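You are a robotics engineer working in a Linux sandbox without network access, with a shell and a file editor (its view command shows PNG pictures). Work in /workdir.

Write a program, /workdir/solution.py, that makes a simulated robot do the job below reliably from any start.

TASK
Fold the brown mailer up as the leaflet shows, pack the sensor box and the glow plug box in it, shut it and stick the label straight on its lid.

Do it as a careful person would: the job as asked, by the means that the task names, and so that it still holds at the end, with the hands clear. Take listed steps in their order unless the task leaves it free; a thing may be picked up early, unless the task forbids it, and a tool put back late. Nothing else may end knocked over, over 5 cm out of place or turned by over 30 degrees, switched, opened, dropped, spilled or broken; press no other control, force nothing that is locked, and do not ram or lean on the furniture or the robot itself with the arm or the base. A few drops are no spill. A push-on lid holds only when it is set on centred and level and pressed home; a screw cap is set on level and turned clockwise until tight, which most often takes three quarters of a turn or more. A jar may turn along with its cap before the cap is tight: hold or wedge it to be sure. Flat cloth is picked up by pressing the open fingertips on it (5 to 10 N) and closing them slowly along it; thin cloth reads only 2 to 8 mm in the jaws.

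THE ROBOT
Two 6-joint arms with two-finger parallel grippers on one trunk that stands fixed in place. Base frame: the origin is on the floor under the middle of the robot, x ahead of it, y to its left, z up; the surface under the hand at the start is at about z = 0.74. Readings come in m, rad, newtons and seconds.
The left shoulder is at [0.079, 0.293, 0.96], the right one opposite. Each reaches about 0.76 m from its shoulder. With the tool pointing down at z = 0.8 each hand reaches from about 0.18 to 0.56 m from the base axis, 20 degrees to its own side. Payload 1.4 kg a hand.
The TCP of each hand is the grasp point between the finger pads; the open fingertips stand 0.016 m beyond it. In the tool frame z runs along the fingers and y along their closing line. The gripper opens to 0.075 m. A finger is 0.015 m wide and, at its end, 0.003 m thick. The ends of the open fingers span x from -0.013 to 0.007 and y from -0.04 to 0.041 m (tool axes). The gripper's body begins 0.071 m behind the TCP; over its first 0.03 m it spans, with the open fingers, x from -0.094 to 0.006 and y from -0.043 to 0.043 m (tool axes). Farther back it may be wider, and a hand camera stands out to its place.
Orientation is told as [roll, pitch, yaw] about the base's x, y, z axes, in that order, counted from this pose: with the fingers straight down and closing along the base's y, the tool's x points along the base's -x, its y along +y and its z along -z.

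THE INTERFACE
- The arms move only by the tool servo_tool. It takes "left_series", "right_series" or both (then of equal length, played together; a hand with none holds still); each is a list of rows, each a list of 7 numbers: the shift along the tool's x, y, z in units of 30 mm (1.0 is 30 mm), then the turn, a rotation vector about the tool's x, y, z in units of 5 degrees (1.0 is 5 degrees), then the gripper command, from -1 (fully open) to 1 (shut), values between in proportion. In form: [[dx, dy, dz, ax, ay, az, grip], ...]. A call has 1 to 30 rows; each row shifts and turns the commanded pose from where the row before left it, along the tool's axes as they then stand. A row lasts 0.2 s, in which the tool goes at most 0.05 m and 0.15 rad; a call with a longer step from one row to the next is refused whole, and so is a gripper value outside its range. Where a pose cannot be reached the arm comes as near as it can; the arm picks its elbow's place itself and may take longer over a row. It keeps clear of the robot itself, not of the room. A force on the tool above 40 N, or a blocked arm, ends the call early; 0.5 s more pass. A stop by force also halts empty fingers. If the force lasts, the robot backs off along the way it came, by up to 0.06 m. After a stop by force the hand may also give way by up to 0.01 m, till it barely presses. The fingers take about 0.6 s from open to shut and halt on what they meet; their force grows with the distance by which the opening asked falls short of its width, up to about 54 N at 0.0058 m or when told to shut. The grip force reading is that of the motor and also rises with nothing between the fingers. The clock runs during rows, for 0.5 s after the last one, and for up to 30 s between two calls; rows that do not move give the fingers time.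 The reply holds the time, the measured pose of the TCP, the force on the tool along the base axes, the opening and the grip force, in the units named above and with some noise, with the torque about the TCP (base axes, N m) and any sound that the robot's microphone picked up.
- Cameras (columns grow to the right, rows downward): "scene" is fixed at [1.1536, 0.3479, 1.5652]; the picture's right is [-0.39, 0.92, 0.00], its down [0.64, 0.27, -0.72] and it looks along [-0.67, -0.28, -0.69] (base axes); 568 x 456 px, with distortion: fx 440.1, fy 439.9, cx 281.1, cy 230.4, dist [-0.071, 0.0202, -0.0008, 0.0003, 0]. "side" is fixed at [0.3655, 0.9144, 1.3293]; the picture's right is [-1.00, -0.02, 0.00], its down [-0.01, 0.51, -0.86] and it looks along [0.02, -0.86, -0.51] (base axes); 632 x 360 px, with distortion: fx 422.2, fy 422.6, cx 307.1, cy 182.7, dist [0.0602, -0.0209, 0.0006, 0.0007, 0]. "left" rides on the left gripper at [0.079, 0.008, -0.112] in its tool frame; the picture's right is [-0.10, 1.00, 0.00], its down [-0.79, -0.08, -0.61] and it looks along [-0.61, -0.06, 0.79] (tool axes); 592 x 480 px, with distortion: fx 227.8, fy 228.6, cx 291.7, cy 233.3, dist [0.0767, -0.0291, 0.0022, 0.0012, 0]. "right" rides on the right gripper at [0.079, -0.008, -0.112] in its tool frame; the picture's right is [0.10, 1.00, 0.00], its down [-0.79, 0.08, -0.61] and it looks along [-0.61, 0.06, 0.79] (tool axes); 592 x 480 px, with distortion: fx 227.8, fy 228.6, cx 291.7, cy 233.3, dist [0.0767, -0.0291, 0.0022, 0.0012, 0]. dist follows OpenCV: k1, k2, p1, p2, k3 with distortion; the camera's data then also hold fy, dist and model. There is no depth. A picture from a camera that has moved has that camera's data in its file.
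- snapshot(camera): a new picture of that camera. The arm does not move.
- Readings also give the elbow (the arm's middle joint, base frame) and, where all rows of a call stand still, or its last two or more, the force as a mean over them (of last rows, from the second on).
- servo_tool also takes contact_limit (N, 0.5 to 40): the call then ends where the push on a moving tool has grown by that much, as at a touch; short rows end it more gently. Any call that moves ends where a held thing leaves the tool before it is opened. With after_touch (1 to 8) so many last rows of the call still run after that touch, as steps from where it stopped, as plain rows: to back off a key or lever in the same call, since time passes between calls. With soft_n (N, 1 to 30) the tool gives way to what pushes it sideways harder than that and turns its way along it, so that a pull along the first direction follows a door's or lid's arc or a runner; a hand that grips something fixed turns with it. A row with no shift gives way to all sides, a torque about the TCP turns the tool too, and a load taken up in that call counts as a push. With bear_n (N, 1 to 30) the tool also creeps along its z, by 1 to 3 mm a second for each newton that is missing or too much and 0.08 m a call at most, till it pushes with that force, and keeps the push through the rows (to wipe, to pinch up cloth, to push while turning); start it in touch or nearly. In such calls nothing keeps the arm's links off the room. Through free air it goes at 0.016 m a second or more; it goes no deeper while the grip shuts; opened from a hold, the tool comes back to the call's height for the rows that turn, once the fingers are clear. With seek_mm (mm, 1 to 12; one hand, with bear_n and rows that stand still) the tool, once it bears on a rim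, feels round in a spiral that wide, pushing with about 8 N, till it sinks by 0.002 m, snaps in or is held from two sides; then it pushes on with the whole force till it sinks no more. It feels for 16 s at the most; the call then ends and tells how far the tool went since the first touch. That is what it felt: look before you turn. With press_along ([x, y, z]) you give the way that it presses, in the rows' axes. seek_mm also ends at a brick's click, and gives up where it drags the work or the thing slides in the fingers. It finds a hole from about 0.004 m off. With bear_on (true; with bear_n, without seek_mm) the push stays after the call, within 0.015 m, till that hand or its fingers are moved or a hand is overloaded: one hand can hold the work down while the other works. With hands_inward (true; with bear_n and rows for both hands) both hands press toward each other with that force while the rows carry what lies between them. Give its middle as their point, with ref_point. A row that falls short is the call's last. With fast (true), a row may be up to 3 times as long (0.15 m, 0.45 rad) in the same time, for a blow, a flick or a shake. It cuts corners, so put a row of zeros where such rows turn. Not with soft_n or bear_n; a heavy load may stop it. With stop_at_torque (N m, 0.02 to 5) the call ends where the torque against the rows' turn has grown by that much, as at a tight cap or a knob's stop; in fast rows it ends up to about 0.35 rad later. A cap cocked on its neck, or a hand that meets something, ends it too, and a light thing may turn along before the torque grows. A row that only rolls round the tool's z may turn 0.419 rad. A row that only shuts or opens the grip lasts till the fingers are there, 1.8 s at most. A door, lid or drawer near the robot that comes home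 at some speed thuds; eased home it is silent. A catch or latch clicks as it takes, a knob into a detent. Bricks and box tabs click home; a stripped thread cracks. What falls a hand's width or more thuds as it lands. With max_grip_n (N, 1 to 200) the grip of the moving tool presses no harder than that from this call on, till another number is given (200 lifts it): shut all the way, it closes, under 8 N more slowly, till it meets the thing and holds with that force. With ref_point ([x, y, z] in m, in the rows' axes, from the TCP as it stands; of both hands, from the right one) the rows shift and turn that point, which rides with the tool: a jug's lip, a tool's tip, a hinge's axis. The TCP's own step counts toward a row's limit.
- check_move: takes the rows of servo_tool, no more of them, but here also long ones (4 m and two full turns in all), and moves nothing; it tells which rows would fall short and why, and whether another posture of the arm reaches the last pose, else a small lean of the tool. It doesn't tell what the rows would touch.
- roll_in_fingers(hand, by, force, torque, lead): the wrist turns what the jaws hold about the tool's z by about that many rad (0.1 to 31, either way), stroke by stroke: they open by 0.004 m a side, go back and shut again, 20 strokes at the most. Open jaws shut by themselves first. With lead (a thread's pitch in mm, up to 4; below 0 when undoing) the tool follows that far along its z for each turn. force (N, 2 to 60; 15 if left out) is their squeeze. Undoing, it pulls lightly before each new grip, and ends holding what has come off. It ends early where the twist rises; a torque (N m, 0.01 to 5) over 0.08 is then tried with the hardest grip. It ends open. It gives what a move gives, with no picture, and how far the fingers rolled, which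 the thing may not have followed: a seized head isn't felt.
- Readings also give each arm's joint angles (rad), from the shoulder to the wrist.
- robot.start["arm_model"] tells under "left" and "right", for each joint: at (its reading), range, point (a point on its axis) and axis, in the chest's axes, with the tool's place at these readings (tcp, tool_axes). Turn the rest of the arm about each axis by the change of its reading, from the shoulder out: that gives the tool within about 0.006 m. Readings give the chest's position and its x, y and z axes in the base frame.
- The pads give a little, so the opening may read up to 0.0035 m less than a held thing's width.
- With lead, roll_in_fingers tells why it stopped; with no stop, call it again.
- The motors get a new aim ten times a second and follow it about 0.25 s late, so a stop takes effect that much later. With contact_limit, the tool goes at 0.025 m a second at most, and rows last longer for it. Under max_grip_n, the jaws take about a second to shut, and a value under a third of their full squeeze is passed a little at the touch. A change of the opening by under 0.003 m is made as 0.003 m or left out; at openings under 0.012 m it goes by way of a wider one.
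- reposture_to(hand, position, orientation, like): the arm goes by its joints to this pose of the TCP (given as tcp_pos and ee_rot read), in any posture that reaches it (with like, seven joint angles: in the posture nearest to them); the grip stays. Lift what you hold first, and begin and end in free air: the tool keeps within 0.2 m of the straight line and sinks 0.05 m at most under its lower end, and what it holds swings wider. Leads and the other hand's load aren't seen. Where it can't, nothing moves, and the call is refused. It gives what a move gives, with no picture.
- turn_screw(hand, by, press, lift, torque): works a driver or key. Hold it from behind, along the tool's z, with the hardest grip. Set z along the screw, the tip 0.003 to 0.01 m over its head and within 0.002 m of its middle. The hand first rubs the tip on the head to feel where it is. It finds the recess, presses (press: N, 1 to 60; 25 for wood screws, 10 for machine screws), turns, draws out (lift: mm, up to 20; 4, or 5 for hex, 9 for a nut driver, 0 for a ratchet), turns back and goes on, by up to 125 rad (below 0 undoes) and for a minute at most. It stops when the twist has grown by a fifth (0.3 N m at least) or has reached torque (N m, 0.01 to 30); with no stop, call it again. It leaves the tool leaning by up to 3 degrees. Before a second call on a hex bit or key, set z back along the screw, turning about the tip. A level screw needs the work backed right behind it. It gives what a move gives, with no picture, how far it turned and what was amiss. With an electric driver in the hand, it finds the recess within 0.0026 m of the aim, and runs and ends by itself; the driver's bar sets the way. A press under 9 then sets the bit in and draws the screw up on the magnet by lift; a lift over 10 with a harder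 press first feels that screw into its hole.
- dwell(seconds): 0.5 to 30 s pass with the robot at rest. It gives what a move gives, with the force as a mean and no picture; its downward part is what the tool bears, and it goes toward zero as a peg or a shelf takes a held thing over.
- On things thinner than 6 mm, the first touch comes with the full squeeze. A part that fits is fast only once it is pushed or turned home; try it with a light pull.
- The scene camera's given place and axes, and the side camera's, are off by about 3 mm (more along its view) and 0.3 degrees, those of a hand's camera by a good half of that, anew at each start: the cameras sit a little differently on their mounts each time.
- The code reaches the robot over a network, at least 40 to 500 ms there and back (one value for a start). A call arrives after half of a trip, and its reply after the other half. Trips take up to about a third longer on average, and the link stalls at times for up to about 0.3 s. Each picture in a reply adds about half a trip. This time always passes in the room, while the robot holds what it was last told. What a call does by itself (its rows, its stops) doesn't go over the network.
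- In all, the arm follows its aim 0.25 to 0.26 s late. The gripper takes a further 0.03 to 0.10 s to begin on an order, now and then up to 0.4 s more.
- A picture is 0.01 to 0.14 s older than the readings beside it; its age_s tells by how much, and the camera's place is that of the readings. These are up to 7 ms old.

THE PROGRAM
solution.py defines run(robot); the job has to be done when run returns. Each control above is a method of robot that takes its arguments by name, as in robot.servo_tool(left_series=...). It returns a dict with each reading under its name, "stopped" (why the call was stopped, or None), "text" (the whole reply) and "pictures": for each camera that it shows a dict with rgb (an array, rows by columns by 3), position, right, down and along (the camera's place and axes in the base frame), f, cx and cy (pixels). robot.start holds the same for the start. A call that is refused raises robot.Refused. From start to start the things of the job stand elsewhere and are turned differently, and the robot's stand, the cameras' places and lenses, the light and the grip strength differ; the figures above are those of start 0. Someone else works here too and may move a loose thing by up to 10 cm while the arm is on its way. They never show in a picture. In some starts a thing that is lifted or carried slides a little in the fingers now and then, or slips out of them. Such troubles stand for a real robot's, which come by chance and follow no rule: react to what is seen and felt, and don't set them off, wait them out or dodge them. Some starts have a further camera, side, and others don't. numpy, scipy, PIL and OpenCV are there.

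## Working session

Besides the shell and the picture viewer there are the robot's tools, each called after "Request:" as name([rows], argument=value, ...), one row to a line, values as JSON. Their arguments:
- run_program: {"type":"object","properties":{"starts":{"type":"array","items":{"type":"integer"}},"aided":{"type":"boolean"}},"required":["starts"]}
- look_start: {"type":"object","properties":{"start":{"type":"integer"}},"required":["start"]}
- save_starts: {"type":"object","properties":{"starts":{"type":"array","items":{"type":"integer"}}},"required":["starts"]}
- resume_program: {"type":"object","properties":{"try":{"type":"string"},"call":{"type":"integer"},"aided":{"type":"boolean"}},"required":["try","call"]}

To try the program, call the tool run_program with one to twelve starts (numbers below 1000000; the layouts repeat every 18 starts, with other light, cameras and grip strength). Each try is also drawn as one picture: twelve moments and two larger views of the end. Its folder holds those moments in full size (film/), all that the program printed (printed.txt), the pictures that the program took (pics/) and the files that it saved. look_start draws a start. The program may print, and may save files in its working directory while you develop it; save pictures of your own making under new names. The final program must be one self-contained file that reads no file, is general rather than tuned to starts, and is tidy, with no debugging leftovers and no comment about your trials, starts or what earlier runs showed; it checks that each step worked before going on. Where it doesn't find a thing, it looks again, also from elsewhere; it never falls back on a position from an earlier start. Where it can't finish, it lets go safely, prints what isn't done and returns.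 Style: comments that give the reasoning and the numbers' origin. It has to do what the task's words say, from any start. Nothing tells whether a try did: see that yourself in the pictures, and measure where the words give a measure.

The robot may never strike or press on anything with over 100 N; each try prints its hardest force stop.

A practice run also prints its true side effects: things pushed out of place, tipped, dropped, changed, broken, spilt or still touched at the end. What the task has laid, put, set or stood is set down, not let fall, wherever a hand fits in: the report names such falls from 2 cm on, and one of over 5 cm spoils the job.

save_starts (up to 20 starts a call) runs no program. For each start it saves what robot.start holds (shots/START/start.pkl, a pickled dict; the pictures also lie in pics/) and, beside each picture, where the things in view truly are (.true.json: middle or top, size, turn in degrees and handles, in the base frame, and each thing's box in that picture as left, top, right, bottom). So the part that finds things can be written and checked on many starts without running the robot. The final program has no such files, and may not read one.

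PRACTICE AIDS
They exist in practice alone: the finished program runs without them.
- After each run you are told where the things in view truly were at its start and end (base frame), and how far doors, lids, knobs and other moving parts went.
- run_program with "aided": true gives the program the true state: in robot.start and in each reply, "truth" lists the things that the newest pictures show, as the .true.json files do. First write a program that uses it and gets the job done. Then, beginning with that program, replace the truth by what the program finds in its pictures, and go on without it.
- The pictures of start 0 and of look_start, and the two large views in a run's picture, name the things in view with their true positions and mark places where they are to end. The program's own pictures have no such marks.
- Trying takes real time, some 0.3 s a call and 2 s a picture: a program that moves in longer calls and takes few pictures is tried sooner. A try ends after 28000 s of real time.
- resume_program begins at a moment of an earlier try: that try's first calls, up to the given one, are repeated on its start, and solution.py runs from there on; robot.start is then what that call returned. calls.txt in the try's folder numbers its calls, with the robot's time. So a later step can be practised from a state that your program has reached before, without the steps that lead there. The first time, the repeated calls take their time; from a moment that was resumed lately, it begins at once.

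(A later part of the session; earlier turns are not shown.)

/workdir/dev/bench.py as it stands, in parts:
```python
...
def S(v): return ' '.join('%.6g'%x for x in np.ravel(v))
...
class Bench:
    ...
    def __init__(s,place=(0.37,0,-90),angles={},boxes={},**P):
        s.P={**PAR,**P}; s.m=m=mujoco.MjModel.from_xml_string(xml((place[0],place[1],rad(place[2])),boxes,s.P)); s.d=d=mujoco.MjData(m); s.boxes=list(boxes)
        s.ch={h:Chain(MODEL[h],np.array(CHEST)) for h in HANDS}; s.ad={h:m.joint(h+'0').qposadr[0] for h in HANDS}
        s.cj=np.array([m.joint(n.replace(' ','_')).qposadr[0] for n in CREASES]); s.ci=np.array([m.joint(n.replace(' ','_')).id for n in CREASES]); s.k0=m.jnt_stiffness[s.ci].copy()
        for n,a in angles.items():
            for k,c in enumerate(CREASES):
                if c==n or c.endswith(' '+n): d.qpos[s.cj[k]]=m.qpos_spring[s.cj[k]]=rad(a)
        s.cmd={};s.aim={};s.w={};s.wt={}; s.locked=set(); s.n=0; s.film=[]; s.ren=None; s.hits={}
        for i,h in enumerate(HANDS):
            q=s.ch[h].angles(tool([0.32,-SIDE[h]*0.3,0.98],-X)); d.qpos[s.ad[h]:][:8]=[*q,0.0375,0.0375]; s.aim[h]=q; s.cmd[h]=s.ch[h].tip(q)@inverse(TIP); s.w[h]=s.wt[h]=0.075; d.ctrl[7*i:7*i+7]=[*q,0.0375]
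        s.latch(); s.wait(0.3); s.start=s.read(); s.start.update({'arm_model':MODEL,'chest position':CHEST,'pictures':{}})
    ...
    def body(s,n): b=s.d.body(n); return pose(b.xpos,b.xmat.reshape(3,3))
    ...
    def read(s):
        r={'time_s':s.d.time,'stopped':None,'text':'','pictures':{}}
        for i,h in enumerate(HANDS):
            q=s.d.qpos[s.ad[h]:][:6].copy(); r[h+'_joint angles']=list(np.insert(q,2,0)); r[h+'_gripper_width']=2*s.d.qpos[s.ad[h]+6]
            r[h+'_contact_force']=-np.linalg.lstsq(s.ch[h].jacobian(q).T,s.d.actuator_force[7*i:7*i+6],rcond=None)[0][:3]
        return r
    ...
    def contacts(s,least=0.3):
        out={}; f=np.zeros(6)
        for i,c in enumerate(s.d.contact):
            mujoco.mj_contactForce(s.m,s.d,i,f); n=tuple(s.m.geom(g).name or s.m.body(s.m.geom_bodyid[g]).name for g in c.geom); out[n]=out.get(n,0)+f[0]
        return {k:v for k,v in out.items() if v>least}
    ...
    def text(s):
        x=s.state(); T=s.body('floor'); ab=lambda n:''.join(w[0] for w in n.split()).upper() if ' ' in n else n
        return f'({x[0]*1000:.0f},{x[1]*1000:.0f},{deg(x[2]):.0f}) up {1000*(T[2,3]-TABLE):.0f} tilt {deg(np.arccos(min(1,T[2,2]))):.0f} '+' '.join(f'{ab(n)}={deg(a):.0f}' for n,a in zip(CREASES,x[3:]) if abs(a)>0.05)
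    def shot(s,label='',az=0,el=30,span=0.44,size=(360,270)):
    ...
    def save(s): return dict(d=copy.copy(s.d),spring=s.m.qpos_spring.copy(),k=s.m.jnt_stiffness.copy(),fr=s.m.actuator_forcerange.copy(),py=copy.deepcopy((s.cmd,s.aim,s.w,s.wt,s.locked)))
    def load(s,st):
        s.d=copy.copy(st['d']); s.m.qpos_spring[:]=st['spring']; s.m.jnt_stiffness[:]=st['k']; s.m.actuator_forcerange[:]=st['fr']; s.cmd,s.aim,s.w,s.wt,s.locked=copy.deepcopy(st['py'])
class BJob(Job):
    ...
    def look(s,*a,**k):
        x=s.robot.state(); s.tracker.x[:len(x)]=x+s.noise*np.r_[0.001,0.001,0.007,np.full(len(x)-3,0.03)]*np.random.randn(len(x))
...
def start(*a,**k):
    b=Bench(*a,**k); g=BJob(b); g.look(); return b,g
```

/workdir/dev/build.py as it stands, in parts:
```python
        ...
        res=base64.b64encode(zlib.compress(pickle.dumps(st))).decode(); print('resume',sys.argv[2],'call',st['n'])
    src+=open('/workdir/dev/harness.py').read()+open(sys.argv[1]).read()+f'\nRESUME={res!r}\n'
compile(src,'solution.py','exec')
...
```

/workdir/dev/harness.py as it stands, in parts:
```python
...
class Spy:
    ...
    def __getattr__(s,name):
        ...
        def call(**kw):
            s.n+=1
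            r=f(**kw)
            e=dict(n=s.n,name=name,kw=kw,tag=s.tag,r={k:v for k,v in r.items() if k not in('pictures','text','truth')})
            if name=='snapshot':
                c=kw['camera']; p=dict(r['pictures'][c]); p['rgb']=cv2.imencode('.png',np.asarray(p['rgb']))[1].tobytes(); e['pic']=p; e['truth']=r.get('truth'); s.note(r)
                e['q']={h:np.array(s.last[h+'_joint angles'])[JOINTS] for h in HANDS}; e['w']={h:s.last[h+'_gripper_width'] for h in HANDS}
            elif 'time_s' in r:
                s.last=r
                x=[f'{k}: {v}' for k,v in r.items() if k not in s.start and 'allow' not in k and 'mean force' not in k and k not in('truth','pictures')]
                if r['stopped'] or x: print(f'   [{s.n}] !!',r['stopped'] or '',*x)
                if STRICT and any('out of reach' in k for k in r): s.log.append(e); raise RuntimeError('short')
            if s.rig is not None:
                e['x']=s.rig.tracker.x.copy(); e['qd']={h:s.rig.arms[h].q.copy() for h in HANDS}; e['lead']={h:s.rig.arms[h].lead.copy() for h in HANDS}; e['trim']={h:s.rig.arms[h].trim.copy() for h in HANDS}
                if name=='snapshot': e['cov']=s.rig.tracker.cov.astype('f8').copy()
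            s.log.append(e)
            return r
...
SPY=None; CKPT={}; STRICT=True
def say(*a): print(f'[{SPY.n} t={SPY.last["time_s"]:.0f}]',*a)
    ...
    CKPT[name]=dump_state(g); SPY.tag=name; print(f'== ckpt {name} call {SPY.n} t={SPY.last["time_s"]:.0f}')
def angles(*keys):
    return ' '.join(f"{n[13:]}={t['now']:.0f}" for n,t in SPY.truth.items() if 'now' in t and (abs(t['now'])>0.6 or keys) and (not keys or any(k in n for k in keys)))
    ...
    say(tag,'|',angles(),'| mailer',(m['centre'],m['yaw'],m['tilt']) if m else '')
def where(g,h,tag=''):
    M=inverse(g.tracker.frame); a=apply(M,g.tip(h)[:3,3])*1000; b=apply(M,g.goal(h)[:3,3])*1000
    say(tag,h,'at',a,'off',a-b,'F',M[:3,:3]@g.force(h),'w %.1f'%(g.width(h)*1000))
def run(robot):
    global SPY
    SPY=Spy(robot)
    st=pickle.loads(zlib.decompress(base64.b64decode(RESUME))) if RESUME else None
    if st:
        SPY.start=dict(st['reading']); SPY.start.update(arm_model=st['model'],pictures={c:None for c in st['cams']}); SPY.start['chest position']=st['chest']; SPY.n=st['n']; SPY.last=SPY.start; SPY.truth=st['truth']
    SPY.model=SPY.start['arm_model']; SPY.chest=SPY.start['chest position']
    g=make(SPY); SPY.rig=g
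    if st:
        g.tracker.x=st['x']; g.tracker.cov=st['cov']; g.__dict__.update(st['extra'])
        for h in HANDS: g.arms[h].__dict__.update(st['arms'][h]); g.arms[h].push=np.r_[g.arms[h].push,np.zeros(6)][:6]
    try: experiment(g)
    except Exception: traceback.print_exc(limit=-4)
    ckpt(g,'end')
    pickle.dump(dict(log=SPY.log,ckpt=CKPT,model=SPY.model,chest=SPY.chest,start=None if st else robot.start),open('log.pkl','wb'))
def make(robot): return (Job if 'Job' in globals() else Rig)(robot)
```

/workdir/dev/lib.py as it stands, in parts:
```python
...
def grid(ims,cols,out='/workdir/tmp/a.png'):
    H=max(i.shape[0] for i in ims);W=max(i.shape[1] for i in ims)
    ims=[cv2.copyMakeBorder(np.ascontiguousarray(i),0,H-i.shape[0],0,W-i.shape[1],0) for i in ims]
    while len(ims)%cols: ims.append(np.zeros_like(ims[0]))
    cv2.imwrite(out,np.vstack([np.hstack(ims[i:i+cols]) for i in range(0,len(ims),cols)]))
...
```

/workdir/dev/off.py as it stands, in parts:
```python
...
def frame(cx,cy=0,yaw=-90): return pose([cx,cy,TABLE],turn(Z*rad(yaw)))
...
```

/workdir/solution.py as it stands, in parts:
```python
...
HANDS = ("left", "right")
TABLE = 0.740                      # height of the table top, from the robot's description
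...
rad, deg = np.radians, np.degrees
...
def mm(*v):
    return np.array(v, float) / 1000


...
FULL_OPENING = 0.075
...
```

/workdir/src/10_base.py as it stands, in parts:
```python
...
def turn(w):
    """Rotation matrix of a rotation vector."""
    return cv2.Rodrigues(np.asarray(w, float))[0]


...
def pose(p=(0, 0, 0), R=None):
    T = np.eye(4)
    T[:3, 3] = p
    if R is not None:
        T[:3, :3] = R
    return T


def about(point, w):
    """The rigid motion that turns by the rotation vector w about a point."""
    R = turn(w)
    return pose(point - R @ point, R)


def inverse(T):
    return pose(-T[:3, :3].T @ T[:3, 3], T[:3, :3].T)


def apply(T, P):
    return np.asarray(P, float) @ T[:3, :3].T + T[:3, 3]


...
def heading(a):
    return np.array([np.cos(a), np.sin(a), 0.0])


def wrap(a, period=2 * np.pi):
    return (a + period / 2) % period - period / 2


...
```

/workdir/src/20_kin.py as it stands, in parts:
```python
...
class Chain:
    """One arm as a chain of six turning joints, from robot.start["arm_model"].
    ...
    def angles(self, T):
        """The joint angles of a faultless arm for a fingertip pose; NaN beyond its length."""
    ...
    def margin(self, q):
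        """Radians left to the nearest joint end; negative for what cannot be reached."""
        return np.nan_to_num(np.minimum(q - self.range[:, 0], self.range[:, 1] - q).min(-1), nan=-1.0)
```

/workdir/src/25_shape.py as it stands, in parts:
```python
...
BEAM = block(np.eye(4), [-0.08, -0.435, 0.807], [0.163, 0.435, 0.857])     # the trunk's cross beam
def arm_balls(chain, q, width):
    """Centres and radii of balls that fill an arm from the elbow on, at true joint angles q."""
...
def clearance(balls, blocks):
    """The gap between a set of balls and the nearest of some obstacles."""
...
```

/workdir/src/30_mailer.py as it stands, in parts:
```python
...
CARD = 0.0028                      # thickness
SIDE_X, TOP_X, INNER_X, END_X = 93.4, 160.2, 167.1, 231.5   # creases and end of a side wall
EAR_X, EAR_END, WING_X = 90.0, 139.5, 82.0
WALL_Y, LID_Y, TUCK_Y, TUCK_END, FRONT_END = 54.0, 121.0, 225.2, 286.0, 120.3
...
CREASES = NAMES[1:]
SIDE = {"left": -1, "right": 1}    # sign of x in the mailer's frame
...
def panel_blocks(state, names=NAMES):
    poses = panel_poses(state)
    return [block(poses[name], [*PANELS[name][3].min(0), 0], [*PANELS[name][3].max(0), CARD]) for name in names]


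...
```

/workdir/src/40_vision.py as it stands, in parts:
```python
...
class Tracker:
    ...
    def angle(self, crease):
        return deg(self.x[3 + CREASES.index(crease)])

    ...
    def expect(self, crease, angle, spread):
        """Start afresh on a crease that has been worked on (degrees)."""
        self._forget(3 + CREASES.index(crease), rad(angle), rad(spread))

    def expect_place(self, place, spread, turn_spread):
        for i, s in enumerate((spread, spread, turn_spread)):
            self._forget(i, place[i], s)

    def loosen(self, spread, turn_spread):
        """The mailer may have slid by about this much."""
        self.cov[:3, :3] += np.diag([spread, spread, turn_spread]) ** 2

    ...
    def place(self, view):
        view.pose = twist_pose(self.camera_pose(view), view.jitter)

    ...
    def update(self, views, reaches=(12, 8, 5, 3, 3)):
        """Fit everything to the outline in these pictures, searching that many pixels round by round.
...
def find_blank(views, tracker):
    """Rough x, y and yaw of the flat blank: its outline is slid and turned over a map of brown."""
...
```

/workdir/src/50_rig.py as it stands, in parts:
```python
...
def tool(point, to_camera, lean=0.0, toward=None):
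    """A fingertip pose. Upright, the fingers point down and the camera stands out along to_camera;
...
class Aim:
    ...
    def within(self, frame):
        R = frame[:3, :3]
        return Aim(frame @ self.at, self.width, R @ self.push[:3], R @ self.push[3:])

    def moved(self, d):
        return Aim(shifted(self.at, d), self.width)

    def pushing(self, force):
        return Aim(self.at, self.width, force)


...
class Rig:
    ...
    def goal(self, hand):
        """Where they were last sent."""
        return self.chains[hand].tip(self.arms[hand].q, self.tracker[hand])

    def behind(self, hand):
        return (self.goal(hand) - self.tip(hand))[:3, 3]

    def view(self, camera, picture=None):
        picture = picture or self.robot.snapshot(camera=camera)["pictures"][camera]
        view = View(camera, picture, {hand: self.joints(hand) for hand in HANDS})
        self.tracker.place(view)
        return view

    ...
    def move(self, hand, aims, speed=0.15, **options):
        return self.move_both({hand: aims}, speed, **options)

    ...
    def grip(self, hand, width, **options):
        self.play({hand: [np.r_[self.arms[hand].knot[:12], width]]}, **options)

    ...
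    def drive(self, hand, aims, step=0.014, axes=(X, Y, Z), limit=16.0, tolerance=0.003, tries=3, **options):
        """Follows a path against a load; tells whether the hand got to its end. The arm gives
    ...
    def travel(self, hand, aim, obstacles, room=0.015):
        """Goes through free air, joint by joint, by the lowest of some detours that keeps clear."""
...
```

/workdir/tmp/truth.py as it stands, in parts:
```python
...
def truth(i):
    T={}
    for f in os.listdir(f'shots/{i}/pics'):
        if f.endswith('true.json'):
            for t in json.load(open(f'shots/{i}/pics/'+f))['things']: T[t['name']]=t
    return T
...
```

```bash
cd /workdir; python3 - <<'EOF'
s=open('src/60_job.py').read()
head=s[:s.index('class Job(Rig):')]
open('src/60_job.py','w').write(head+'''# Where a flat flap is taken by its edge: middle of its crease, way out, length, camera's heading.
EDGES = {"front": ((40, -WALL_Y), -Y, FRONT_END - WALL_Y, 0),
         "back": ((107, WALL_Y), Y, 117.6 - WALL_Y, 0),
         "inner": ((INNER_X, 0), X, END_X - INNER_X, -90)}


def stroke_aim(side, flap, tilt, width=75.0):
    """Open jaws astride a flat flap, tilted about the fingertip that stands behind its crease."""
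    crease, out, length, camera = EDGES[flap]
    pivot = np.r_[crease, CARD * 1000] - out * 0.65 * (75 - length)
    flip = np.array([SIDE[side], 1, 1])
    upright = at(side, pivot + out * width / 2, camera).at
    return Aim(about(flip * pivot / 1000, rad(tilt) * np.cross(flip * out, Z)) @ upright, width / 1000), flip * pivot / 1000


def front_aim(side, angle, r, off=2.5):
    return at(side, on_panel("front", (25, -WALL_Y - r, -off), front=angle), 0, 48, -70)


def back_aim(side, angle, x, r, wing, camera, lean, toward):
    point = on_panel("right wing", (x, WALL_Y + r, -2.5), back=angle, wing=wing * (x > WING_X))
    return at(side, point, camera, lean, toward)


class Job(Rig):
    def __init__(self, robot):
        super().__init__(robot)
        self.things = {}

    def trace(self, *a, **k):
        pass

    def placed(self, aims):
        return [aim.within(self.tracker.frame) for aim in aims]

    def obstacles(self):
        return panel_blocks(self.tracker["mailer"]) + list(self.things.values()) + [TABLE_TOP]

    def go(self, hand, aim):
        self.travel(hand, aim.within(self.tracker.frame), self.obstacles())

    def park(self, hand):
        self.travel(hand, Aim(tool([0.30, -0.33 * SIDE[hand], 0.95], -X)), self.obstacles())

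    def arrive(self, hand, aim):
        """Moves there and takes out what friction leaves; returns the force that this takes."""
        self.move(hand, self.placed([aim]))
        self.drive(hand, [], limit=4, tolerance=0.0015, tries=2)
        return self.arms[hand].push[:3]

    def hold(self, hand, aim, force=HOLD_N, rise=0.06):
        """Pins the mailer down with the fingertips."""
        self.go(hand, aim.moved(rise * Z))
        trim = self.arrive(hand, aim.moved(0.008 * Z)) * [1, 1, 0]
        down, = self.placed([aim])
        self.move(hand, [down.pushing(trim - 3 * Z), down.pushing(-force * Z)], 0.06)

    def let_go(self, hand, rise=0.075):
        here = Aim(self.goal(hand))
        self.move(hand, [here, here.moved(rise * Z)], 0.12)

    def ease(self, hand, aims, slack):
        """Goes back with a springy flap: the force is gone by the aim numbered slack."""
        force = self.arms[hand].push[:3]
        self.move(hand, [aim.pushing(force * max(0, 1 - (i + 1) / slack)) for i, aim in enumerate(aims)], 0.12)

    def stroke(self, hand, flap, tilt=45):
        """Lifts a flat flap's edge off the table."""
        def pressing(angle, width, newtons):
            aim, pivot = stroke_aim(hand, flap, angle, width)
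            force = -newtons * Z
            return Aim(aim.at, aim.width, force, np.cross(pivot - aim.at[:3, 3], force))

        flat, _ = stroke_aim(hand, flap, -2)
        self.go(hand, flat.moved(0.04 * Z))
        trim = self.arrive(hand, flat.moved(0.008 * Z)) * [1, 1, 0]
        down, = self.placed([flat])
        self.move(hand, [down.pushing(trim - 3 * Z), down.pushing(-16 * Z)], 0.06)
        self.trace("down", 90)
        self.grip(hand, 0.058, max_grip_n=14)
        width = 1000 * self.width(hand)
        self.trace("gripped")
        aims = [pressing(a, width, 22) for a in np.linspace(-2, tilt, 8)]
        for aim in aims:
            aim.width = None
        self.move(hand, self.placed(aims[1:]), 0.06)
        self.trace("stroked", 90)
        self.grip(hand, FULL_OPENING, max_grip_n=200)
        self.move(hand, self.placed([stroke_aim(hand, flap, tilt)[0].moved(0.012 * Z), stroke_aim(hand, flap, tilt / 2)[0].moved(0.06 * Z)]), 0.1)
        self.trace("free", 90)

    def raise_back(self, side):
        self.hold(OTHER[side], at(side, (0, -15, 2.8), -160, 42, -100))
        wall = self.tracker.angle("back")
        low = (-60, 50, 30)
        first = back_aim(side, wall - 5, 152, 124, 0, *low)
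        self.go(side, first.moved(0.05 * Z))
        self.arrive(side, first)
        self.trace("at wing", 120)
        for part in ([(wall - 5, 132, 124, 0, *low)], [(25, 130, 124, 10, *low), (45, 124, 120, 20, -55, 52, 45)],
                     [(70, 105, 110, 15, -50, 52, 55)], [(90, 70, 85, 0, -60, 48, 60)], [(115, 60, 62, 0, -70, 42, 60)], [(138, 60, 58, 0, -75, 36, 60)]):
            self.drive(side, self.placed([back_aim(side, *p) for p in part]), tries=0 if part[0][0] < 138 else 3)
            self.trace("back", 120)
        self.ease(side, self.placed([back_aim(side, a, 60, 58, 0, -70, 42, 60) for a in (115, 90, 65)] + [back_aim(side, 65, 60, 58, 0, -70, 42, 60).moved(mm(SIDE[side] * 70, 40, 10))]), 3)
        self.let_go(OTHER[side], 0.04)
        self.trace("free", 120)

    def raise_front(self, side):
        self.hold(OTHER[side], at(side, (0, 18, 2.8), 180, 35, 180))
        wall = self.tracker.angle("front")
        first = front_aim(side, 0, 80).moved(0.005 * Z)
        self.go(side, first.moved(0.05 * Z))
        self.arrive(side, first)
        self.trace("at edge", 80)
        for part in ([(wall - 6, 60)], [(25, 56), (45, 52)], [(70, 50), (90, 50)], [(115, 50), (138, 50)]):
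            self.drive(side, self.placed([front_aim(side, *p) for p in part]), tries=0 if part[-1][0] < 138 else 3)
            self.trace("front", 80)
        self.ease(side, self.placed([front_aim(side, a, 50) for a in (115, 90, 65)] + [backed(front_aim(side, 65, 50), 0.03)]), 3)
        self.let_go(OTHER[side])
        self.trace("free", 80)
''')
EOF
cat >> dev/bench.py <<'EOF'
def keep(b,g,name): pickle.dump((b.save(),{h:{k:v for k,v in a.__dict__.items() if k!='chain'} for h,a in g.arms.items()},g.tracker.x,g.reading,b.P,b.boxes0),open(f'/workdir/tmp/bench_{name}.pkl','wb'))
def again(name):
    st,arms,x,r,P,boxes=pickle.load(open(f'/workdir/tmp/bench_{name}.pkl','rb')); b,g=start(boxes=boxes,**P); b.load(st); g.tracker.x=x; g.reading=r
    for h in HANDS: g.arms[h].__dict__.update(arms[h])
    return b,g
import contextlib,traceback,time
@contextlib.contextmanager
def trial(b,cols=4):
    t0=time.time()
    try: yield
    except Exception: traceback.print_exc(limit=-3); b.shot('error',60)
    print('%.0fs calls %d'%(time.time()-t0,b.n))
    if b.film: grid(b.film,cols)
EOF
sed -i 's/s.boxes=list(boxes)/s.boxes=list(boxes); s.boxes0=boxes/' dev/bench.py
cat > tmp/b1.py <<'EOF'
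import sys; sys.path.insert(0,'/workdir/dev')
from bench import *
b,g=start((0.38,0.0,-55))
with trial(b):
    g.stroke('left','back'); g.look(); g.raise_back('left'); g.look(); keep(b,g,'back')
EOF
python3 tmp/b1.py
```

```text
down      t=7 (380,0,-55) up -0 tilt 0  | table/La:10 L_outer/Lb:7 
gripped   t=8 (380,1,-55) up -0 tilt 0  | L_back_ear/La:15 L_outer/Lb:21 
stroked   t=12 (380,-1,-55) up -0 tilt 0 back=44 | L_back_ear/La:16 L_back_ear/Lb:55 L_outer/Lb:56 
free      t=15 (377,-2,-50) up 38 tilt 12 back=15 LBE=5 LO=-4 RO=3 | L_back_ear/Lb:1 L_outer/Lb:1 
at wing   t=31 (384,2,-53) up -0 tilt 0 back=14 | floor/Ra:8 floor/Rb:16 
back      t=32 (384,2,-53) up -0 tilt 0 back=14 | floor/Ra:8 floor/Rb:16 
back      t=39 (384,2,-53) up -0 tilt 0 back=33 lid=8 LW=40 | floor/Ra:8 floor/Rb:16 L_wing/La:2 
back      t=42 (385,1,-54) up -0 tilt 0 back=40 lid=13 tuck=-4 LW=59 | floor/Ra:8 floor/Rb:16 Ltip/tuck:3 tuck/Lb:2 L_wing/Lb:2 | hits lefttip/tuck:3
back      t=47 (393,-13,-63) up -0 tilt 0 lid=76 tuck=-8 LW=36 | floor/Ra:9 floor/Rb:17 lid/Lb:11 Ltip/tuck:2 | hits lefttip/tuck:5
back      t=51 (392,-14,-63) up -0 tilt 0 lid=69 LW=60 | floor/Ra:9 floor/Rb:17 L_wing/La:25 
back      t=55 (392,-14,-64) up -0 tilt 0 lid=73 LW=67 | floor/Ra:9 floor/Rb:17 L_wing/La:27 
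free      t=60 (391,-12,-64) up -0 tilt 0 back=15 lid=37 LW=36 |  
8s calls 46
```

View /workdir/tmp/a.png

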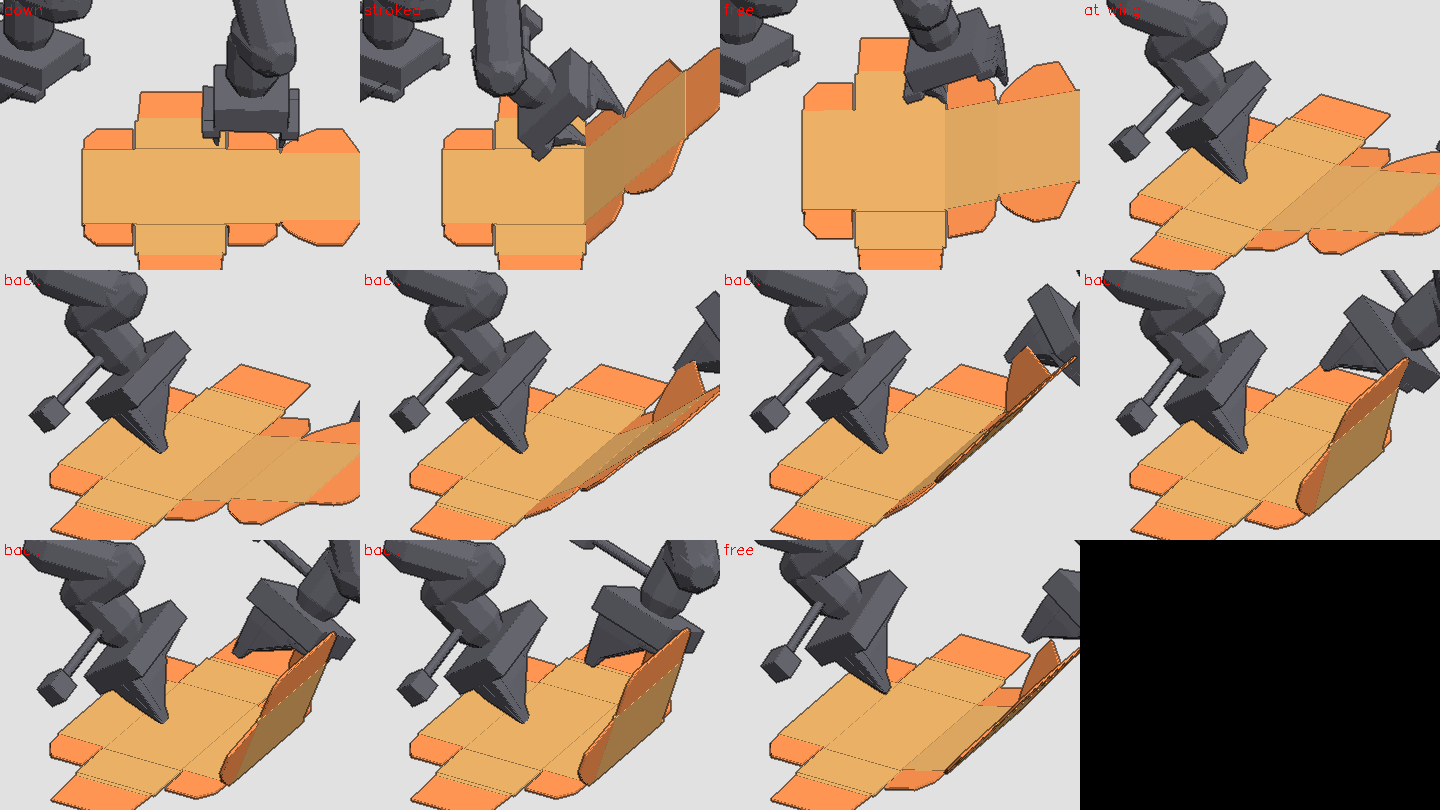

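```bash
cd /workdir; python3 - <<'EOF'
s=open('src/60_job.py').read()
s=s.replace('''def back_aim(side, angle, x, r, wing, camera, lean, toward):
    point = on_panel("right wing", (x, WALL_Y + r, -2.5), back=angle, wing=wing * (x > WING_X))
    return at(side, point, camera, lean, toward)''','''def back_aim(side, angle, lid, x, y, off=3, camera=-60, lean=50, toward=48):
    return at(side, on_panel("lid", (x, y, -off), back=angle, lid=lid), camera, lean, toward)''')
a=s.index('        low = (-60, 50, 30)'); b=s.index('        self.let_go(OTHER[side], 0.04)')
s=s[:a]+'''        first = back_aim(side, wall, 0, 100, 245, 22)
        self.go(side, first.moved(0.05 * Z))
        self.arrive(side, first)
        self.trace("at corner", 120)
        for part in ([(wall, 0, 68, 212, 22)], [(30, 8, 68, 210), (45, 17, 68, 203)], [(55, 16, 66, 180), (70, 12, 64, 152)],
                     [(90, 3, 60, 126, 3, -65, 46, 55)], [(115, 0, 55, 112, 3, -70, 40, 60)], [(138, 0, 55, 110, 3, -75, 34, 60)]):
            self.drive(side, self.placed([back_aim(side, *p) for p in part]), tries=0 if part[0][0] < 138 else 3)
            self.trace("back", 120)
        out = [back_aim(side, a, 0, 55, 112, 3, -65, 44, 55) for a in (115, 90, 68)]
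        self.ease(side, self.placed(out + [backed(out[-1], 0.04)]), 3)
'''+s[b:]
a=s.index('        self.grip(hand, FULL_OPENING, max_grip_n=200)'); b=s.index('        self.trace("free", 90)')
s=s[:a]+'''        aims = [pressing(a, width, n) for a, n in ((tilt / 2, 12), (8, 3))]
        for aim in aims:
            aim.width = None
        self.move(hand, self.placed(aims), 0.08)
        self.grip(hand, FULL_OPENING, max_grip_n=200)
        self.move(hand, self.placed([stroke_aim(hand, flap, 8)[0].moved(0.05 * Z)]), 0.1)
'''+s[b:]
open('src/60_job.py','w').write(s)
EOF
python3 tmp/b1.py
```

```text
down      t=7 (380,0,-55) up -0 tilt 0  | table/La:10 L_outer/Lb:7 
gripped   t=8 (380,1,-55) up -0 tilt 0  | L_back_ear/La:15 L_outer/Lb:21 
stroked   t=12 (380,-1,-55) up -0 tilt 0 back=44 | L_back_ear/La:16 L_back_ear/Lb:55 L_outer/Lb:56 
free      t=17 (374,-5,-53) up 40 tilt 14 back=14 LBE=3 LO=-4 RO=3 | L_back_ear/Lb:1 L_outer/Lb:1 
2s calls 14Traceback (most recent call last):
  File "/workdir/src/60_job.py", line 129, in raise_back
    self.go(side, first.moved(0.05 * Z))
    ~~~~~~~^^^^^^^^^^^^^^^^^^^^^^^^^^^^^
  File "/workdir/src/60_job.py", line 69, in go
    self.travel(hand, aim.within(self.tracker.frame), self.obstacles())
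    ~~~~~~~~~~~^^^^^^^^^^^^^^^^^^^^^^^^^^^^^^^^^^^^^^^^^^^^^^^^^^^^^^^^
  File "/workdir/src/50_rig.py", line 206, in travel
    raise Failed(f"the {hand} hand cannot reach where it has to go")
lib.Failed: the left hand cannot reach where it has to go
```

```bash
cd /workdir; cat > dev/reach.py <<'EOF'
import sys; sys.path.insert(0,'/workdir/dev')
from bench import *
CH={h:Chain(MODEL[h],np.array(CHEST)) for h in HANDS}
def frames(P):
    P=np.array(P,float); T=np.zeros((len(P),4,4)); c,s=np.cos(rad(P[:,2])),np.sin(rad(P[:,2]))
    T[:,0,0]=T[:,1,1]=c; T[:,0,1]=-s; T[:,1,0]=s; T[:,2,2]=T[:,3,3]=1; T[:,:2,3]=P[:,:2]; T[:,2,3]=TABLE; return T
def judge(hand,aim,P):
    q=CH[hand].angles(frames(P)@aim.at); m=CH[hand].margin(q); qq=np.nan_to_num(q)
    slack=np.minimum(qq-CH[hand].range[:,0],CH[hand].range[:,1]-qq); m=np.where(m==-1,-1,np.minimum(m,(3.1-qq[:,2]-0.0)*9))
    return m,slack.argmin(1)+1,clearance(arm_balls(CH[hand],qq,aim.width or 0),[BEAM])
def table(needs,P):
    print(' '*14+' '.join('%3.0f,%3.0f,%4.0f'%(p[0]*100,p[1]*100,p[2]) for p in P))
    for name,hand,aim in needs:
        m,j,c=judge(hand,aim,P); print('%-13s '%name+' '.join('   far      ' if a==-1 else ('%4.0f J%d '%(deg(a),b))+('B%3.0f'%(d*1000) if d<0.03 else '    ') for a,b,d in zip(m,j,c)))
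def region(needs,yaws,xs=np.arange(0.46,0.27,-0.03),ys=np.arange(0.18,-0.13,-0.03)):
    rows=['']*len(xs)
    for yaw in yaws:
        P=[(x,y,yaw) for x in xs for y in ys]; sc=np.full(len(P),9.)
        for name,hand,aim in needs:
            m,j,c=judge(hand,aim,P); sc=np.minimum(sc,np.minimum(deg(m)/2,c*1000/4))
        for i,r in enumerate(sc.reshape(len(xs),-1)): rows[i]+=''.join('.' if v<0 else str(int(v)) for v in r)+'  '
    print('     '+''.join('%-13d'%y for y in yaws)); print('\n'.join('%.2f '%x+r for x,r in zip(xs,rows)))
EOF
cat > tmp/r1.py <<'EOF'
import sys; sys.path.insert(0,'/workdir/dev')
from reach import *
s='left'
N=[('stroke0',s,stroke_aim(s,'back',0)[0]),('stroke45',s,stroke_aim(s,'back',45)[0]),('hold','right',at(s,(0,-15,2.8),-160,42,-100))]
N+=[(str(p[0]),s,back_aim(s,*p)) for p in [(14,0,95,235,22),(14,0,68,212,22),(45,17,68,203),(70,12,64,152),(90,3,60,126,3,-65,46,55),(138,0,55,110,3,-75,34,60)]]
P=[(0.38,0,-55),(0.34,0,-55),(0.34,0.06,-55),(0.38,0,-40),(0.38,0,-25),(0.34,0,-70),(0.34,0.06,-70)]
table(N,P); region(N,[-10,-25,-40,-55,-70,-85])
s='right'
N=[('stroke0',s,stroke_aim(s,'front',0)[0]),('stroke45',s,stroke_aim(s,'front',45)[0]),('hold','left',at(s,(0,18,2.8),180,35,180))]+[(str(p[0]),s,front_aim(s,*p)) for p in [(0,80),(45,52),(90,50),(138,50)]]
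table(N,P); region(N,[-10,-25,-40,-55,-70,-85])
EOF
python3 tmp/r1.py
```

```text
               38,  0, -55  34,  0, -55  34,  6, -55  38,  0, -40  38,  0, -25  34,  0, -70  34,  6, -70
stroke0         48 J4        54 J4        57 J4        52 J4        55 J4        50 J4        54 J4     
stroke45        43 J5        43 J5 B 29   43 J5 B 29   42 J4        23 J4 B 14   46 J5        36 J3     
hold            39 J3        33 J3        46 J3        37 J3        29 J6        39 J3 B 29   54 J3 B 29
14               far          8 J4         far         35 J4        38 J5         far          far      
14               far         16 J4         4 J4        38 J5        38 J5         far          far      
45              14 J4        24 J4        13 J4        38 J5        40 J5         far          far      
70              35 J4        38 J5        32 J4        39 J5        39 J3        15 J4         8 J4     
90              35 J4        42 J5        35 J4        42 J5        43 J3        19 J4        14 J4     
138             46 J4        53 J4        49 J4        55 J5        39 J6        35 J4        33 J4     
     -10          -25          -40          -55          -70          -85          
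0.46 998643.....  28999995...  .......997.  ...........  ...........  ...........  
0.43 9997641....  699999962..  ....2799992  ...........  ...........  ...........  
0.40 6666653....  888888873..  ...48999994  ...........  ...........  ...........  
0.37 ...........  111111111..  ..366666665  ...........  ...........  ...........  
0.34 ...........  ...........  ...........  .....036776  ...........  ...........  
0.31 ...........  ...........  ...........  ....0000000  ...........  ...........  
0.28 ...........  ...........  ...........  ...........  ...........  ...........  
               38,  0, -55  34,  0, -55  34,  6, -55  38,  0, -40  38,  0, -25  34,  0, -70  34,  6, -70
stroke0         39 J6        44 J6        50 J6        20 J6         2 J6        58 J4        51 J4     
stroke45         far        -15 J4         far          far          far        -11 J4         far      
hold            57 J3        48 J3        39 J3        54 J3        54 J3        52 J3        43 J3     
0                4 J3 B-13   -2 J4 B-39   11 J3 B-39    9 J3       -18 J6         8 J3 B-53   22 J3 B-53
45              12 J3         6 J3 B -9   17 J3 B -9   17 J3        -9 J6        12 J3 B-23   26 J3 B-23
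90              20 J3        14 J3 B 21   25 J3 B 21   20 J6        -3 J6        18 J3 B 11   31 J3 B 11
138             29 J3        22 J3        34 J3        22 J6         2 J6        25 J3        38 J3     
     -10          -25          -40          -55          -70          -85          
0.46 ...........  ...........  ...........  ...........  ...........  ...........  
0.43 ...........  ...........  ...........  ...........  ...........  ...........  
0.40 ...........  ...........  ...........  ...........  ...........  ...........  
0.37 ...........  ...........  ...........  ...........  ...........  ...........  
0.34 ...........  ...........  ...........  ...........  ...........  ...........  
0.31 ...........  ...........  ...........  ...........  ...........  ...........  
0.28 ...........  ...........  ...........  ...........  ...........  ...........  
```

```bash
cd /workdir; python3 - <<'EOF'
s=open('src/60_job.py').read()
s=s.replace("max_grip_n=14","max_grip_n=9").replace("pressing(a, width, 22)","pressing(a, width, 25)").replace("down.pushing(-16 * Z)","down.pushing(-20 * Z)")
s=s.replace('''return at(side, on_panel("front", (25, -WALL_Y - r, -off), front=angle), 0, 48, -70)''','''return at(side, on_panel("front", (30, -WALL_Y - r, -off), front=angle), 185, 48, -80)''')
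s=s.replace("back_aim(side, wall, 0, 100, 245, 22)","back_aim(side, wall, 0, 95, 236, 22)")
open('src/60_job.py','w').write(s)
EOF
cat > tmp/b1.py <<'EOF'
import sys; sys.path.insert(0,'/workdir/dev')
from bench import *
b,g=start((0.42,0.05,-32))
with trial(b):
    g.stroke('left','front'); g.look(); g.stroke('left','back'); g.look(); b.film=[]; g.raise_back('left'); g.look(); keep(b,g,'back'); g.raise_front('right'); g.look(); keep(b,g,'front')
EOF
python3 tmp/b1.py
```

```text
down      t=8 (420,50,-32) up -0 tilt 0  | table/Lb:14 floor/La:8 
gripped   t=9 (419,49,-32) up -0 tilt 0  | table/Lb:9 floor/La:15 front/Lb:9 
stroked   t=12 (420,50,-32) up -0 tilt 0 front=18 | floor/La:22 front/La:1 
free      t=17 (421,51,-32) up -0 tilt 0 front=18 |  
down      t=24 (421,51,-32) up -0 tilt 0 front=18 | table/La:13 L_outer/Lb:10 
gripped   t=24 (421,53,-33) up -0 tilt 0 front=18 | table/La:7 L_back_ear/La:8 L_outer/Lb:17 
stroked   t=28 (420,52,-33) up -0 tilt 0 front=18 back=44 | L_back_ear/La:17 L_back_ear/Lb:44 L_outer/Lb:48 
free      t=33 (416,44,-31) up 40 tilt 14 front=18 back=15 LBE=3 LO=-4 RO=3 | L_back_ear/Lb:1 L_outer/Lb:1 
at corner t=49 (416,51,-32) up -0 tilt 0 front=18 back=14 | floor/Ra:8 floor/Rb:16 
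back      t=51 (416,51,-32) up -0 tilt 0 front=18 back=17 | floor/Ra:8 floor/Rb:16 tuck/Lb:0 
back      t=59 (417,51,-32) up -0 tilt 0 front=18 back=48 lid=18 | floor/Ra:8 floor/Rb:16 lid/Lb:2 | hits lefttip/tuck:1
back      t=64 (417,50,-32) up -0 tilt 0 front=18 back=73 lid=22 | floor/Ra:8 floor/Rb:16 lid/La:3 lid/Lb:0 
back      t=67 (417,50,-32) up -0 tilt 0 front=18 back=96 lid=12 | floor/Ra:8 floor/Rb:16 lid/La:2 lid/Lb:3 
back      t=69 (417,50,-32) up -0 tilt 0 front=18 back=120 | floor/Ra:8 floor/Rb:16 back/Lb:1 lid/La:2 lid/Lb:4 
back      t=71 (417,50,-32) up -0 tilt 0 front=18 back=139 lid=-33 | floor/Ra:9 floor/Rb:17 back/La:4 back/Lb:8 lid/La:0 lid/Rtip:2 | hits right4/tuck:0 lid/righttip:2
free      t=76 (416,50,-32) up -0 tilt 0 front=18 back=78 lid=-10 |  | hits lid/righttip:2
7s calls 55Traceback (most recent call last):
  File "/workdir/src/50_rig.py", line 225, in travel
    return self.play({hand: np.c_[q, np.zeros((len(q), 6)), np.linspace(arm.width, width, len(q) + 1)[1:]]})
           ~~~~~~~~~^^^^^^^^^^^^^^^^^^^^^^^^^^^^^^^^^^^^^^^^^^^^^^^^^^^^^^^^^^^^^^^^^^^^^^^^^^^^^^^^^^^^^^^^
  File "/workdir/src/50_rig.py", line 153, in play
    self.check_room(paths)
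    ~~~~~~~~~~~~~~~^^^^^^^
  File "/workdir/src/50_rig.py", line 144, in check_room
    raise Failed("the arm would touch the robot")
lib.Failed: the arm would touch the robot
```

```bash
cd /workdir; cat > tmp/b2.py <<'EOF'
import sys; sys.path.insert(0,'/workdir/dev')
from bench import *
b,g=start((0.42,0.05,-32))
old=b.note
def note():
    old(); F=inverse(b.body('floor')); p=[apply(F,b.d.body('left'+n).xpos+b.d.body('left'+n).xmat.reshape(3,3)@np.zeros(3))*1000 for n in 'ab']
    if p[0][2]<6 or p[1][2]<6: print('   ',p[0].round(1),p[1].round(1),b.text(),' '.join(f'{k[0]}/{k[1]}:{v:.0f}' for k,v in b.contacts().items() if 'left' in k[1][:-1] and k[1][-1] in 'ab'))
b.note=note
with trial(b):
    g.stroke('left',sys.argv[1])
EOF
python3 tmp/b2.py back | awk 'NR%2==0 || !/^ /' | cut -c1-170 | head -30
```

```text
    [-104.9  121.2    0.2] [-105.3   46.2    2.7] (420,50,-32) up -0 tilt 0  table/lefta:4 left_outer/leftb:2
    [-104.9  121.2    0.3] [-105.3   46.2    2.7] (420,50,-32) up -0 tilt 0  table/lefta:10 left_outer/leftb:4
    [-105.   121.2    0.3] [-105.3   46.2    2.6] (420,50,-32) up -0 tilt 0  table/lefta:14 left_outer/leftb:9
down      t=7 (420,50,-32) up -0 tilt 0  | table/La:14 L_outer/Lb:9 
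    [-105.3  117.4    0.3] [-105.3   47.2    2.5] (420,51,-32) up -0 tilt 0  table/lefta:9 left_back_ear/lefta:10 left_outer/leftb:15
gripped   t=8 (420,51,-32) up -0 tilt 0  | table/La:8 L_back_ear/La:8 L_outer/Lb:16 
    [-105.6  117.3    2.4] [-105.2   48.6    2.5] (420,51,-32) up -0 tilt 0 LBE=3 left_back_ear/lefta:10 left_outer/leftb:27
    [-105.8  116.8    9.5] [-105.2   49.1    2.8] (420,51,-32) up -0 tilt 0 back=7 LBE=6 left_back_ear/lefta:11 left_outer/leftb:24
    [-105.9  115.3   17.3] [-105.2   49.7    3.1] (420,51,-32) up -0 tilt 0 back=14 LBE=8 left_back_ear/lefta:12 left_outer/leftb:24
    [-106.   112.8   24.9] [-105.1   50.2    3.5] (420,51,-32) up 0 tilt 0 back=21 LBE=10 left_back_ear/lefta:14 left_outer/leftb:22
    [-106.   109.8   31.3] [-105.1   54.1    4. ] (420,51,-32) up 0 tilt 0 back=27 LBE=11 left_back_ear/lefta:13 left_outer/leftb:18
    [-106.2  107.5   35.2] [-105.5   58.2    3.1] (420,50,-32) up -0 tilt 0 back=32 left_back_ear/lefta:15 left_back_ear/leftb:36 left_outer/leftb:39
    [-106.   103.4   41. ] [-105.6   58.2    3.4] (420,50,-32) up -0 tilt 0 back=38 left_back_ear/lefta:16 left_back_ear/leftb:40 left_outer/leftb:43
    [-105.8   84.5   54.9] [-105.8   57.6    4.7] (421,51,-32) up 14 tilt 15 back=16 LBE=13 left_back_ear/leftb:6 left_outer/leftb:26
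stroked   t=12 (421,51,-32) up 14 tilt 15 back=16 LBE=13 | L_back_ear/Lb:6 L_outer/Lb:26 
    [-105.7   86.1   54.2] [-105.8   57.7    4.6] (421,51,-32) up 13 tilt 14 back=14 LBE=13 left_back_ear/leftb:10 left_outer/leftb:27
    [-105.8   93.9   48.9] [-105.9   58.     4.1] (421,51,-32) up 12 tilt 13 back=13 LBE=10 left_back_ear/leftb:12 left_outer/leftb:21
    [-105.8  100.2   43. ] [-105.9   58.1    3.8] (421,51,-32) up 11 tilt 12 back=12 LBE=8 left_back_ear/leftb:16 left_outer/leftb:22
    [-105.9  105.6   36.4] [-106.    58.1    3.4] (421,51,-32) up 11 tilt 11 back=12 LBE=5 left_back_ear/leftb:13 left_outer/leftb:17
    [-105.9  113.8   18.6] [-106.    58.3    2.3] (420,50,-32) up -0 tilt 0 back=14 left_back_ear/leftb:5 left_outer/leftb:8
    [-105.3  114.4   16.8] [-106.    58.3    2.2] (420,49,-31) up 5 tilt 6 back=13 left_back_ear/leftb:3 left_outer/leftb:4
    [-104.6  131.1   20.2] [-106.    58.3    2.1] (416,42,-31) up 5 tilt 6 back=13 left_back_ear/leftb:5 left_outer/leftb:6
    [-105.1  130.9   21. ] [-106.    58.4    1.9] (413,43,-31) up 15 tilt 8 back=14 left_back_ear/leftb:2 left_outer/leftb:2
    [-106.2  130.5   22.3] [-106.    58.2    2.3] (415,42,-31) up 38 tilt 13 back=14 LO=-3 RO=3 left_back_ear/leftb:1 left_outer/leftb:1
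free      t=17 (415,42,-31) up 38 tilt 13 back=14 LO=-3 RO=3 | L_back_ear/Lb:1 L_outer/Lb:1 
2s calls 10
```

```bash
cd /workdir; python3 - <<'EOF'
s=open('src/60_job.py').read()
s=s.replace('''            force = -newtons * Z
''','''            force = -newtons * (Z + np.array([SIDE[hand], 1, 1]) * EDGES[flap][1] * (0.06 + angle / 220))
''')
s=s.replace("def stroke(self, hand, flap, tilt=45):","def stroke(self, hand, flap, tilt=40):")
s=s.replace("at(side, (0, -15, 2.8), -160, 42, -100)","at(side, (0, -22, 2.8), -170, 46, -100)")
s=s.replace('''    def stroke(self''','''    def drag(self, place, force=16.0):
        """Slides the mailer to x, y, yaw under two open fingertips."""
        start = self.tracker["mailer"][:3].copy()
        change = np.r_[place[:2] - start[:2], wrap(place[2] - start[2])]
        frames = np.array([pose([*p[:2], TABLE], turn(Z * p[2])) for p in start + np.linspace(0, 1, 7)[:, None] * change])
        best = (-1, None, None)
        for hand in HANDS:
            for camera in range(0, 360, 15):
                for lean in (0, 15):
                    aim = at("right", (0, 0, 2.8), camera, lean, camera, 75)
                    chain = self.chains[hand]
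                    q = chain.angles(frames @ aim.at)
                    margin = chain.margin(q).min()
                    if margin > best[0]:
                        room = clearance(arm_balls(chain, q[0], FULL_OPENING), panel_blocks(self.tracker["mailer"], CREASES))
                        best = max(best, (min(margin, 30 * room), hand, aim), key=lambda option: option[0])
        _, hand, aim = best
        self.park(OTHER[hand])
        self.hold(hand, aim, force)
        self.drive(hand, [aim.within(frame) for frame in frames[1:]], 0.03, (X, Y), 1.3 * force, 0.006)
        self.trace("dragged")
        self.let_go(hand)
        self.tracker.expect_place(place, 0.01, rad(5))

    def stroke(self''')
s=s.replace('''        here = Aim(self.goal(hand))
        self.move(hand, [here, here.moved(rise * Z)], 0.12)''','''        here = Aim(self.goal(hand))
        self.move(hand, [here.pushing(self.arms[hand].push[2] * Z), here, here.moved(rise * Z)], 0.12)''')
s=s.replace('''        self.hold(OTHER[side], at(side, (0, 18''','''        self.park(side)
        self.hold(OTHER[side], at(side, (0, 18''')
open('src/60_job.py','w').write(s)

s=open('dev/harness.py').read()
s=s.replace("; e['trim']={h:s.rig.arms[h].trim.copy() for h in HANDS}","; e['push']={h:s.rig.arms[h].push.copy() for h in HANDS}")
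s=s.replace("g.arms[h].__dict__.update(st['arms'][h]); g.arms[h].push=np.r_[g.arms[h].push,np.zeros(6)][:6]","g.arms[h].__dict__.update(st['arms'][h])")
a=s.index('def angles('); b=s.index('def where(')
s=s[:a]+'''TRUE={n:'brown mailer '+{'front':'front wall','back':'back wall','tuck':'tuck flap'}.get(n,n).replace('outer','outer wall').replace('inner','inner wall').replace('top','wall top').replace('wing','lid wing') for n in CREASES}
def short(n): return ''.join(w[0] for w in n.split()).upper() if ' ' in n else n
def true_state():
    m=SPY.truth['brown mailer']; return np.r_[m['centre'][:2],rad(m['yaw']),[rad(SPY.truth.get(TRUE[n],{}).get('now',0)) for n in CREASES]]
def text(x): return f'({x[0]*1000:.0f},{x[1]*1000:.0f},{deg(x[2]):.0f}) '+' '.join(f'{short(n)}={deg(a):.0f}' for n,a in zip(CREASES,x[3:]) if abs(a)>0.035)
def true_text():
    m=SPY.truth.get('brown mailer')
    return text(true_state())+(f" TILT {m['tilt']} z {m['centre'][2]}" if m['tilt'] else '') if m else ''
def peek(g,*cams,tag=''):
    old=SPY.tag; SPY.tag=tag or old
    for c in cams or ('scene',): SPY.snapshot(camera=c)
    SPY.tag=old; say(tag,'|',true_text())
'''+s[b:]
s=s.replace("def make(robot): return (Job if 'Job' in globals() else Rig)(robot)",'''class Aided(Job):
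    film=('scene',)
    def look(s,*cams):
        old=SPY.tag; SPY.tag='look'; views=[s.view(c) for c in cams or s.fixed_cameras+list(HANDS)]; SPY.tag=old
        x=true_state(); tr=s.tracker
        if np.linalg.norm(x[:2]-tr.x[:2])>0.003 or abs(wrap(x[2]-tr.x[2]))>rad(1.2): tr.expect_place(x[:3],0.001,rad(0.5))
        else: tr.loosen(0.001,rad(0.3))
        for n,a in zip(CREASES,x[3:]): tr.expect(n,deg(a),0.5)
        f=tr.update(views,(6,4,3,3)); say('look %.2f'%f,true_text(),'err',(tr.x[:2]-x[:2])*1000,'%.1f'%deg(tr.x[2]-x[2]))
    def trace(s,label,az=None,el=None):
        M=s.tracker.frame[:3,:3].T; t=''
        for h in HANDS:
            if np.abs(s.arms[h].push[:3]).max()>0.01: t+=f" {h[0]} off{-M@s.behind(h)*1000} F{M@s.arms[h].push[:3]} w{s.width(h)*1000:.0f}"
        if az is not None:
            old=SPY.tag; SPY.tag=label
            for c in s.film: SPY.snapshot(camera=c)
            SPY.tag=old; t+=' | '+true_text()
        say(label,t.replace('[ ','[').replace('  ',' '))
def make(robot): return (Aided if AIDED else Job)(robot)
AIDED=True
def calibrate(g):
    tr=g.tracker; S=g.robot.start['pictures']
    v=g.view('scene',S['scene']); pl,sc=find_blank([v],tr); tr.expect_place(pl,0.01,0.05); tr.update([v])
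    for h in HANDS: tr.update([g.view(h,S[h])],(30,20,12,8,5,3,3))
    c=np.array([min(tr.x[0],0.42),tr.x[1],TABLE]); fits=[]
    for h in HANDS:
        s=-SIDE[h]; g.park(OTHER[h])
        for d,a,lean,tw in [((0,0.04,0.15),180,0,0),((0.02,0.04,0.11),130,30,130),((0.0,0.05,0.12),80,20,160),((0.04,0.02,0.12),130,30,60),((-0.03,0.04,0.11),220,30,120),((-0.02,0.03,0.10),170,20,170)]:
            g.travel(h,Aim(tool(c+np.array(d)*[1,s,1],heading(s*rad(a)),lean,heading(s*rad(tw))),0),g.obstacles()); fits.append(tr.update([g.view(h)]))
    g.park(h); say('cal',np.array(fits)*100,text(tr['mailer']),'true',true_text())''')
open('dev/harness.py','w').write(s)
EOF
cat > tmp/b1.py <<'EOF'
import sys; sys.path.insert(0,'/workdir/dev')
from bench import *
b,g=start((0.48,0.1,-60))
with trial(b):
    g.drag(np.array([0.42,0.05,rad(-32)])); g.look()
    g.stroke('left','front'); g.look(); g.stroke('left','back'); g.look(); b.film=[]; g.raise_back('left'); g.look(); keep(b,g,'back'); g.raise_front('right'); g.look(); keep(b,g,'front')
    g.drag(np.array([0.38,0.03,rad(-90)])); g.trace('x',0); g.look(); keep(b,g,'turned')
EOF
python3 tmp/b1.py 2>&1 | cut -c1-200
```

```text
Traceback (most recent call last):
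  File "/workdir/src/60_job.py", line 153, in raise_back
    self.go(side, first.moved(0.05 * Z))
    ~~~~~~~^^^^^^^^^^^^^^^^^^^^^^^^^^^^^
  File "/workdir/src/60_job.py", line 69, in go
    self.travel(hand, aim.within(self.tracker.frame), self.obstacles())
    ~~~~~~~~~~~^^^^^^^^^^^^^^^^^^^^^^^^^^^^^^^^^^^^^^^^^^^^^^^^^^^^^^^^
  File "/workdir/src/50_rig.py", line 206, in travel
    raise Failed(f"the {hand} hand cannot reach where it has to go")
lib.Failed: the left hand cannot reach where it has to go
dragged   t=14 (438,56,-55) up -0 tilt 0  | floor/La:15 floor/Lb:1 
down      t=25 (438,56,-55) up -0 tilt 0  | table/Lb:14 floor/La:8 
gripped   t=26 (437,55,-55) up -0 tilt 0  | table/Lb:7 floor/La:15 front/Lb:8 
stroked   t=29 (437,56,-55) up -0 tilt 0 front=42 | floor/La:7 front/La:10 front/Lb:20 
free      t=34 (441,58,-56) up -0 tilt 0 front=15 |  
down      t=41 (440,58,-56) up -0 tilt 0 front=15 | table/La:12 L_outer/Lb:10 
gripped   t=41 (441,59,-56) up -0 tilt 0 front=15 | table/La:5 L_back_ear/La:8 L_outer/Lb:19 
stroked   t=45 (430,55,-59) up 4 tilt 2 front=15 back=37 LBE=9 | L_back_ear/La:19 L_back_ear/Lb:9 L_outer/Lb:17 
free      t=50 (433,53,-54) up 35 tilt 12 front=15 back=10 RO=3 | L_back_ear/Lb:1 L_outer/Lb:1 
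6s calls 36
```

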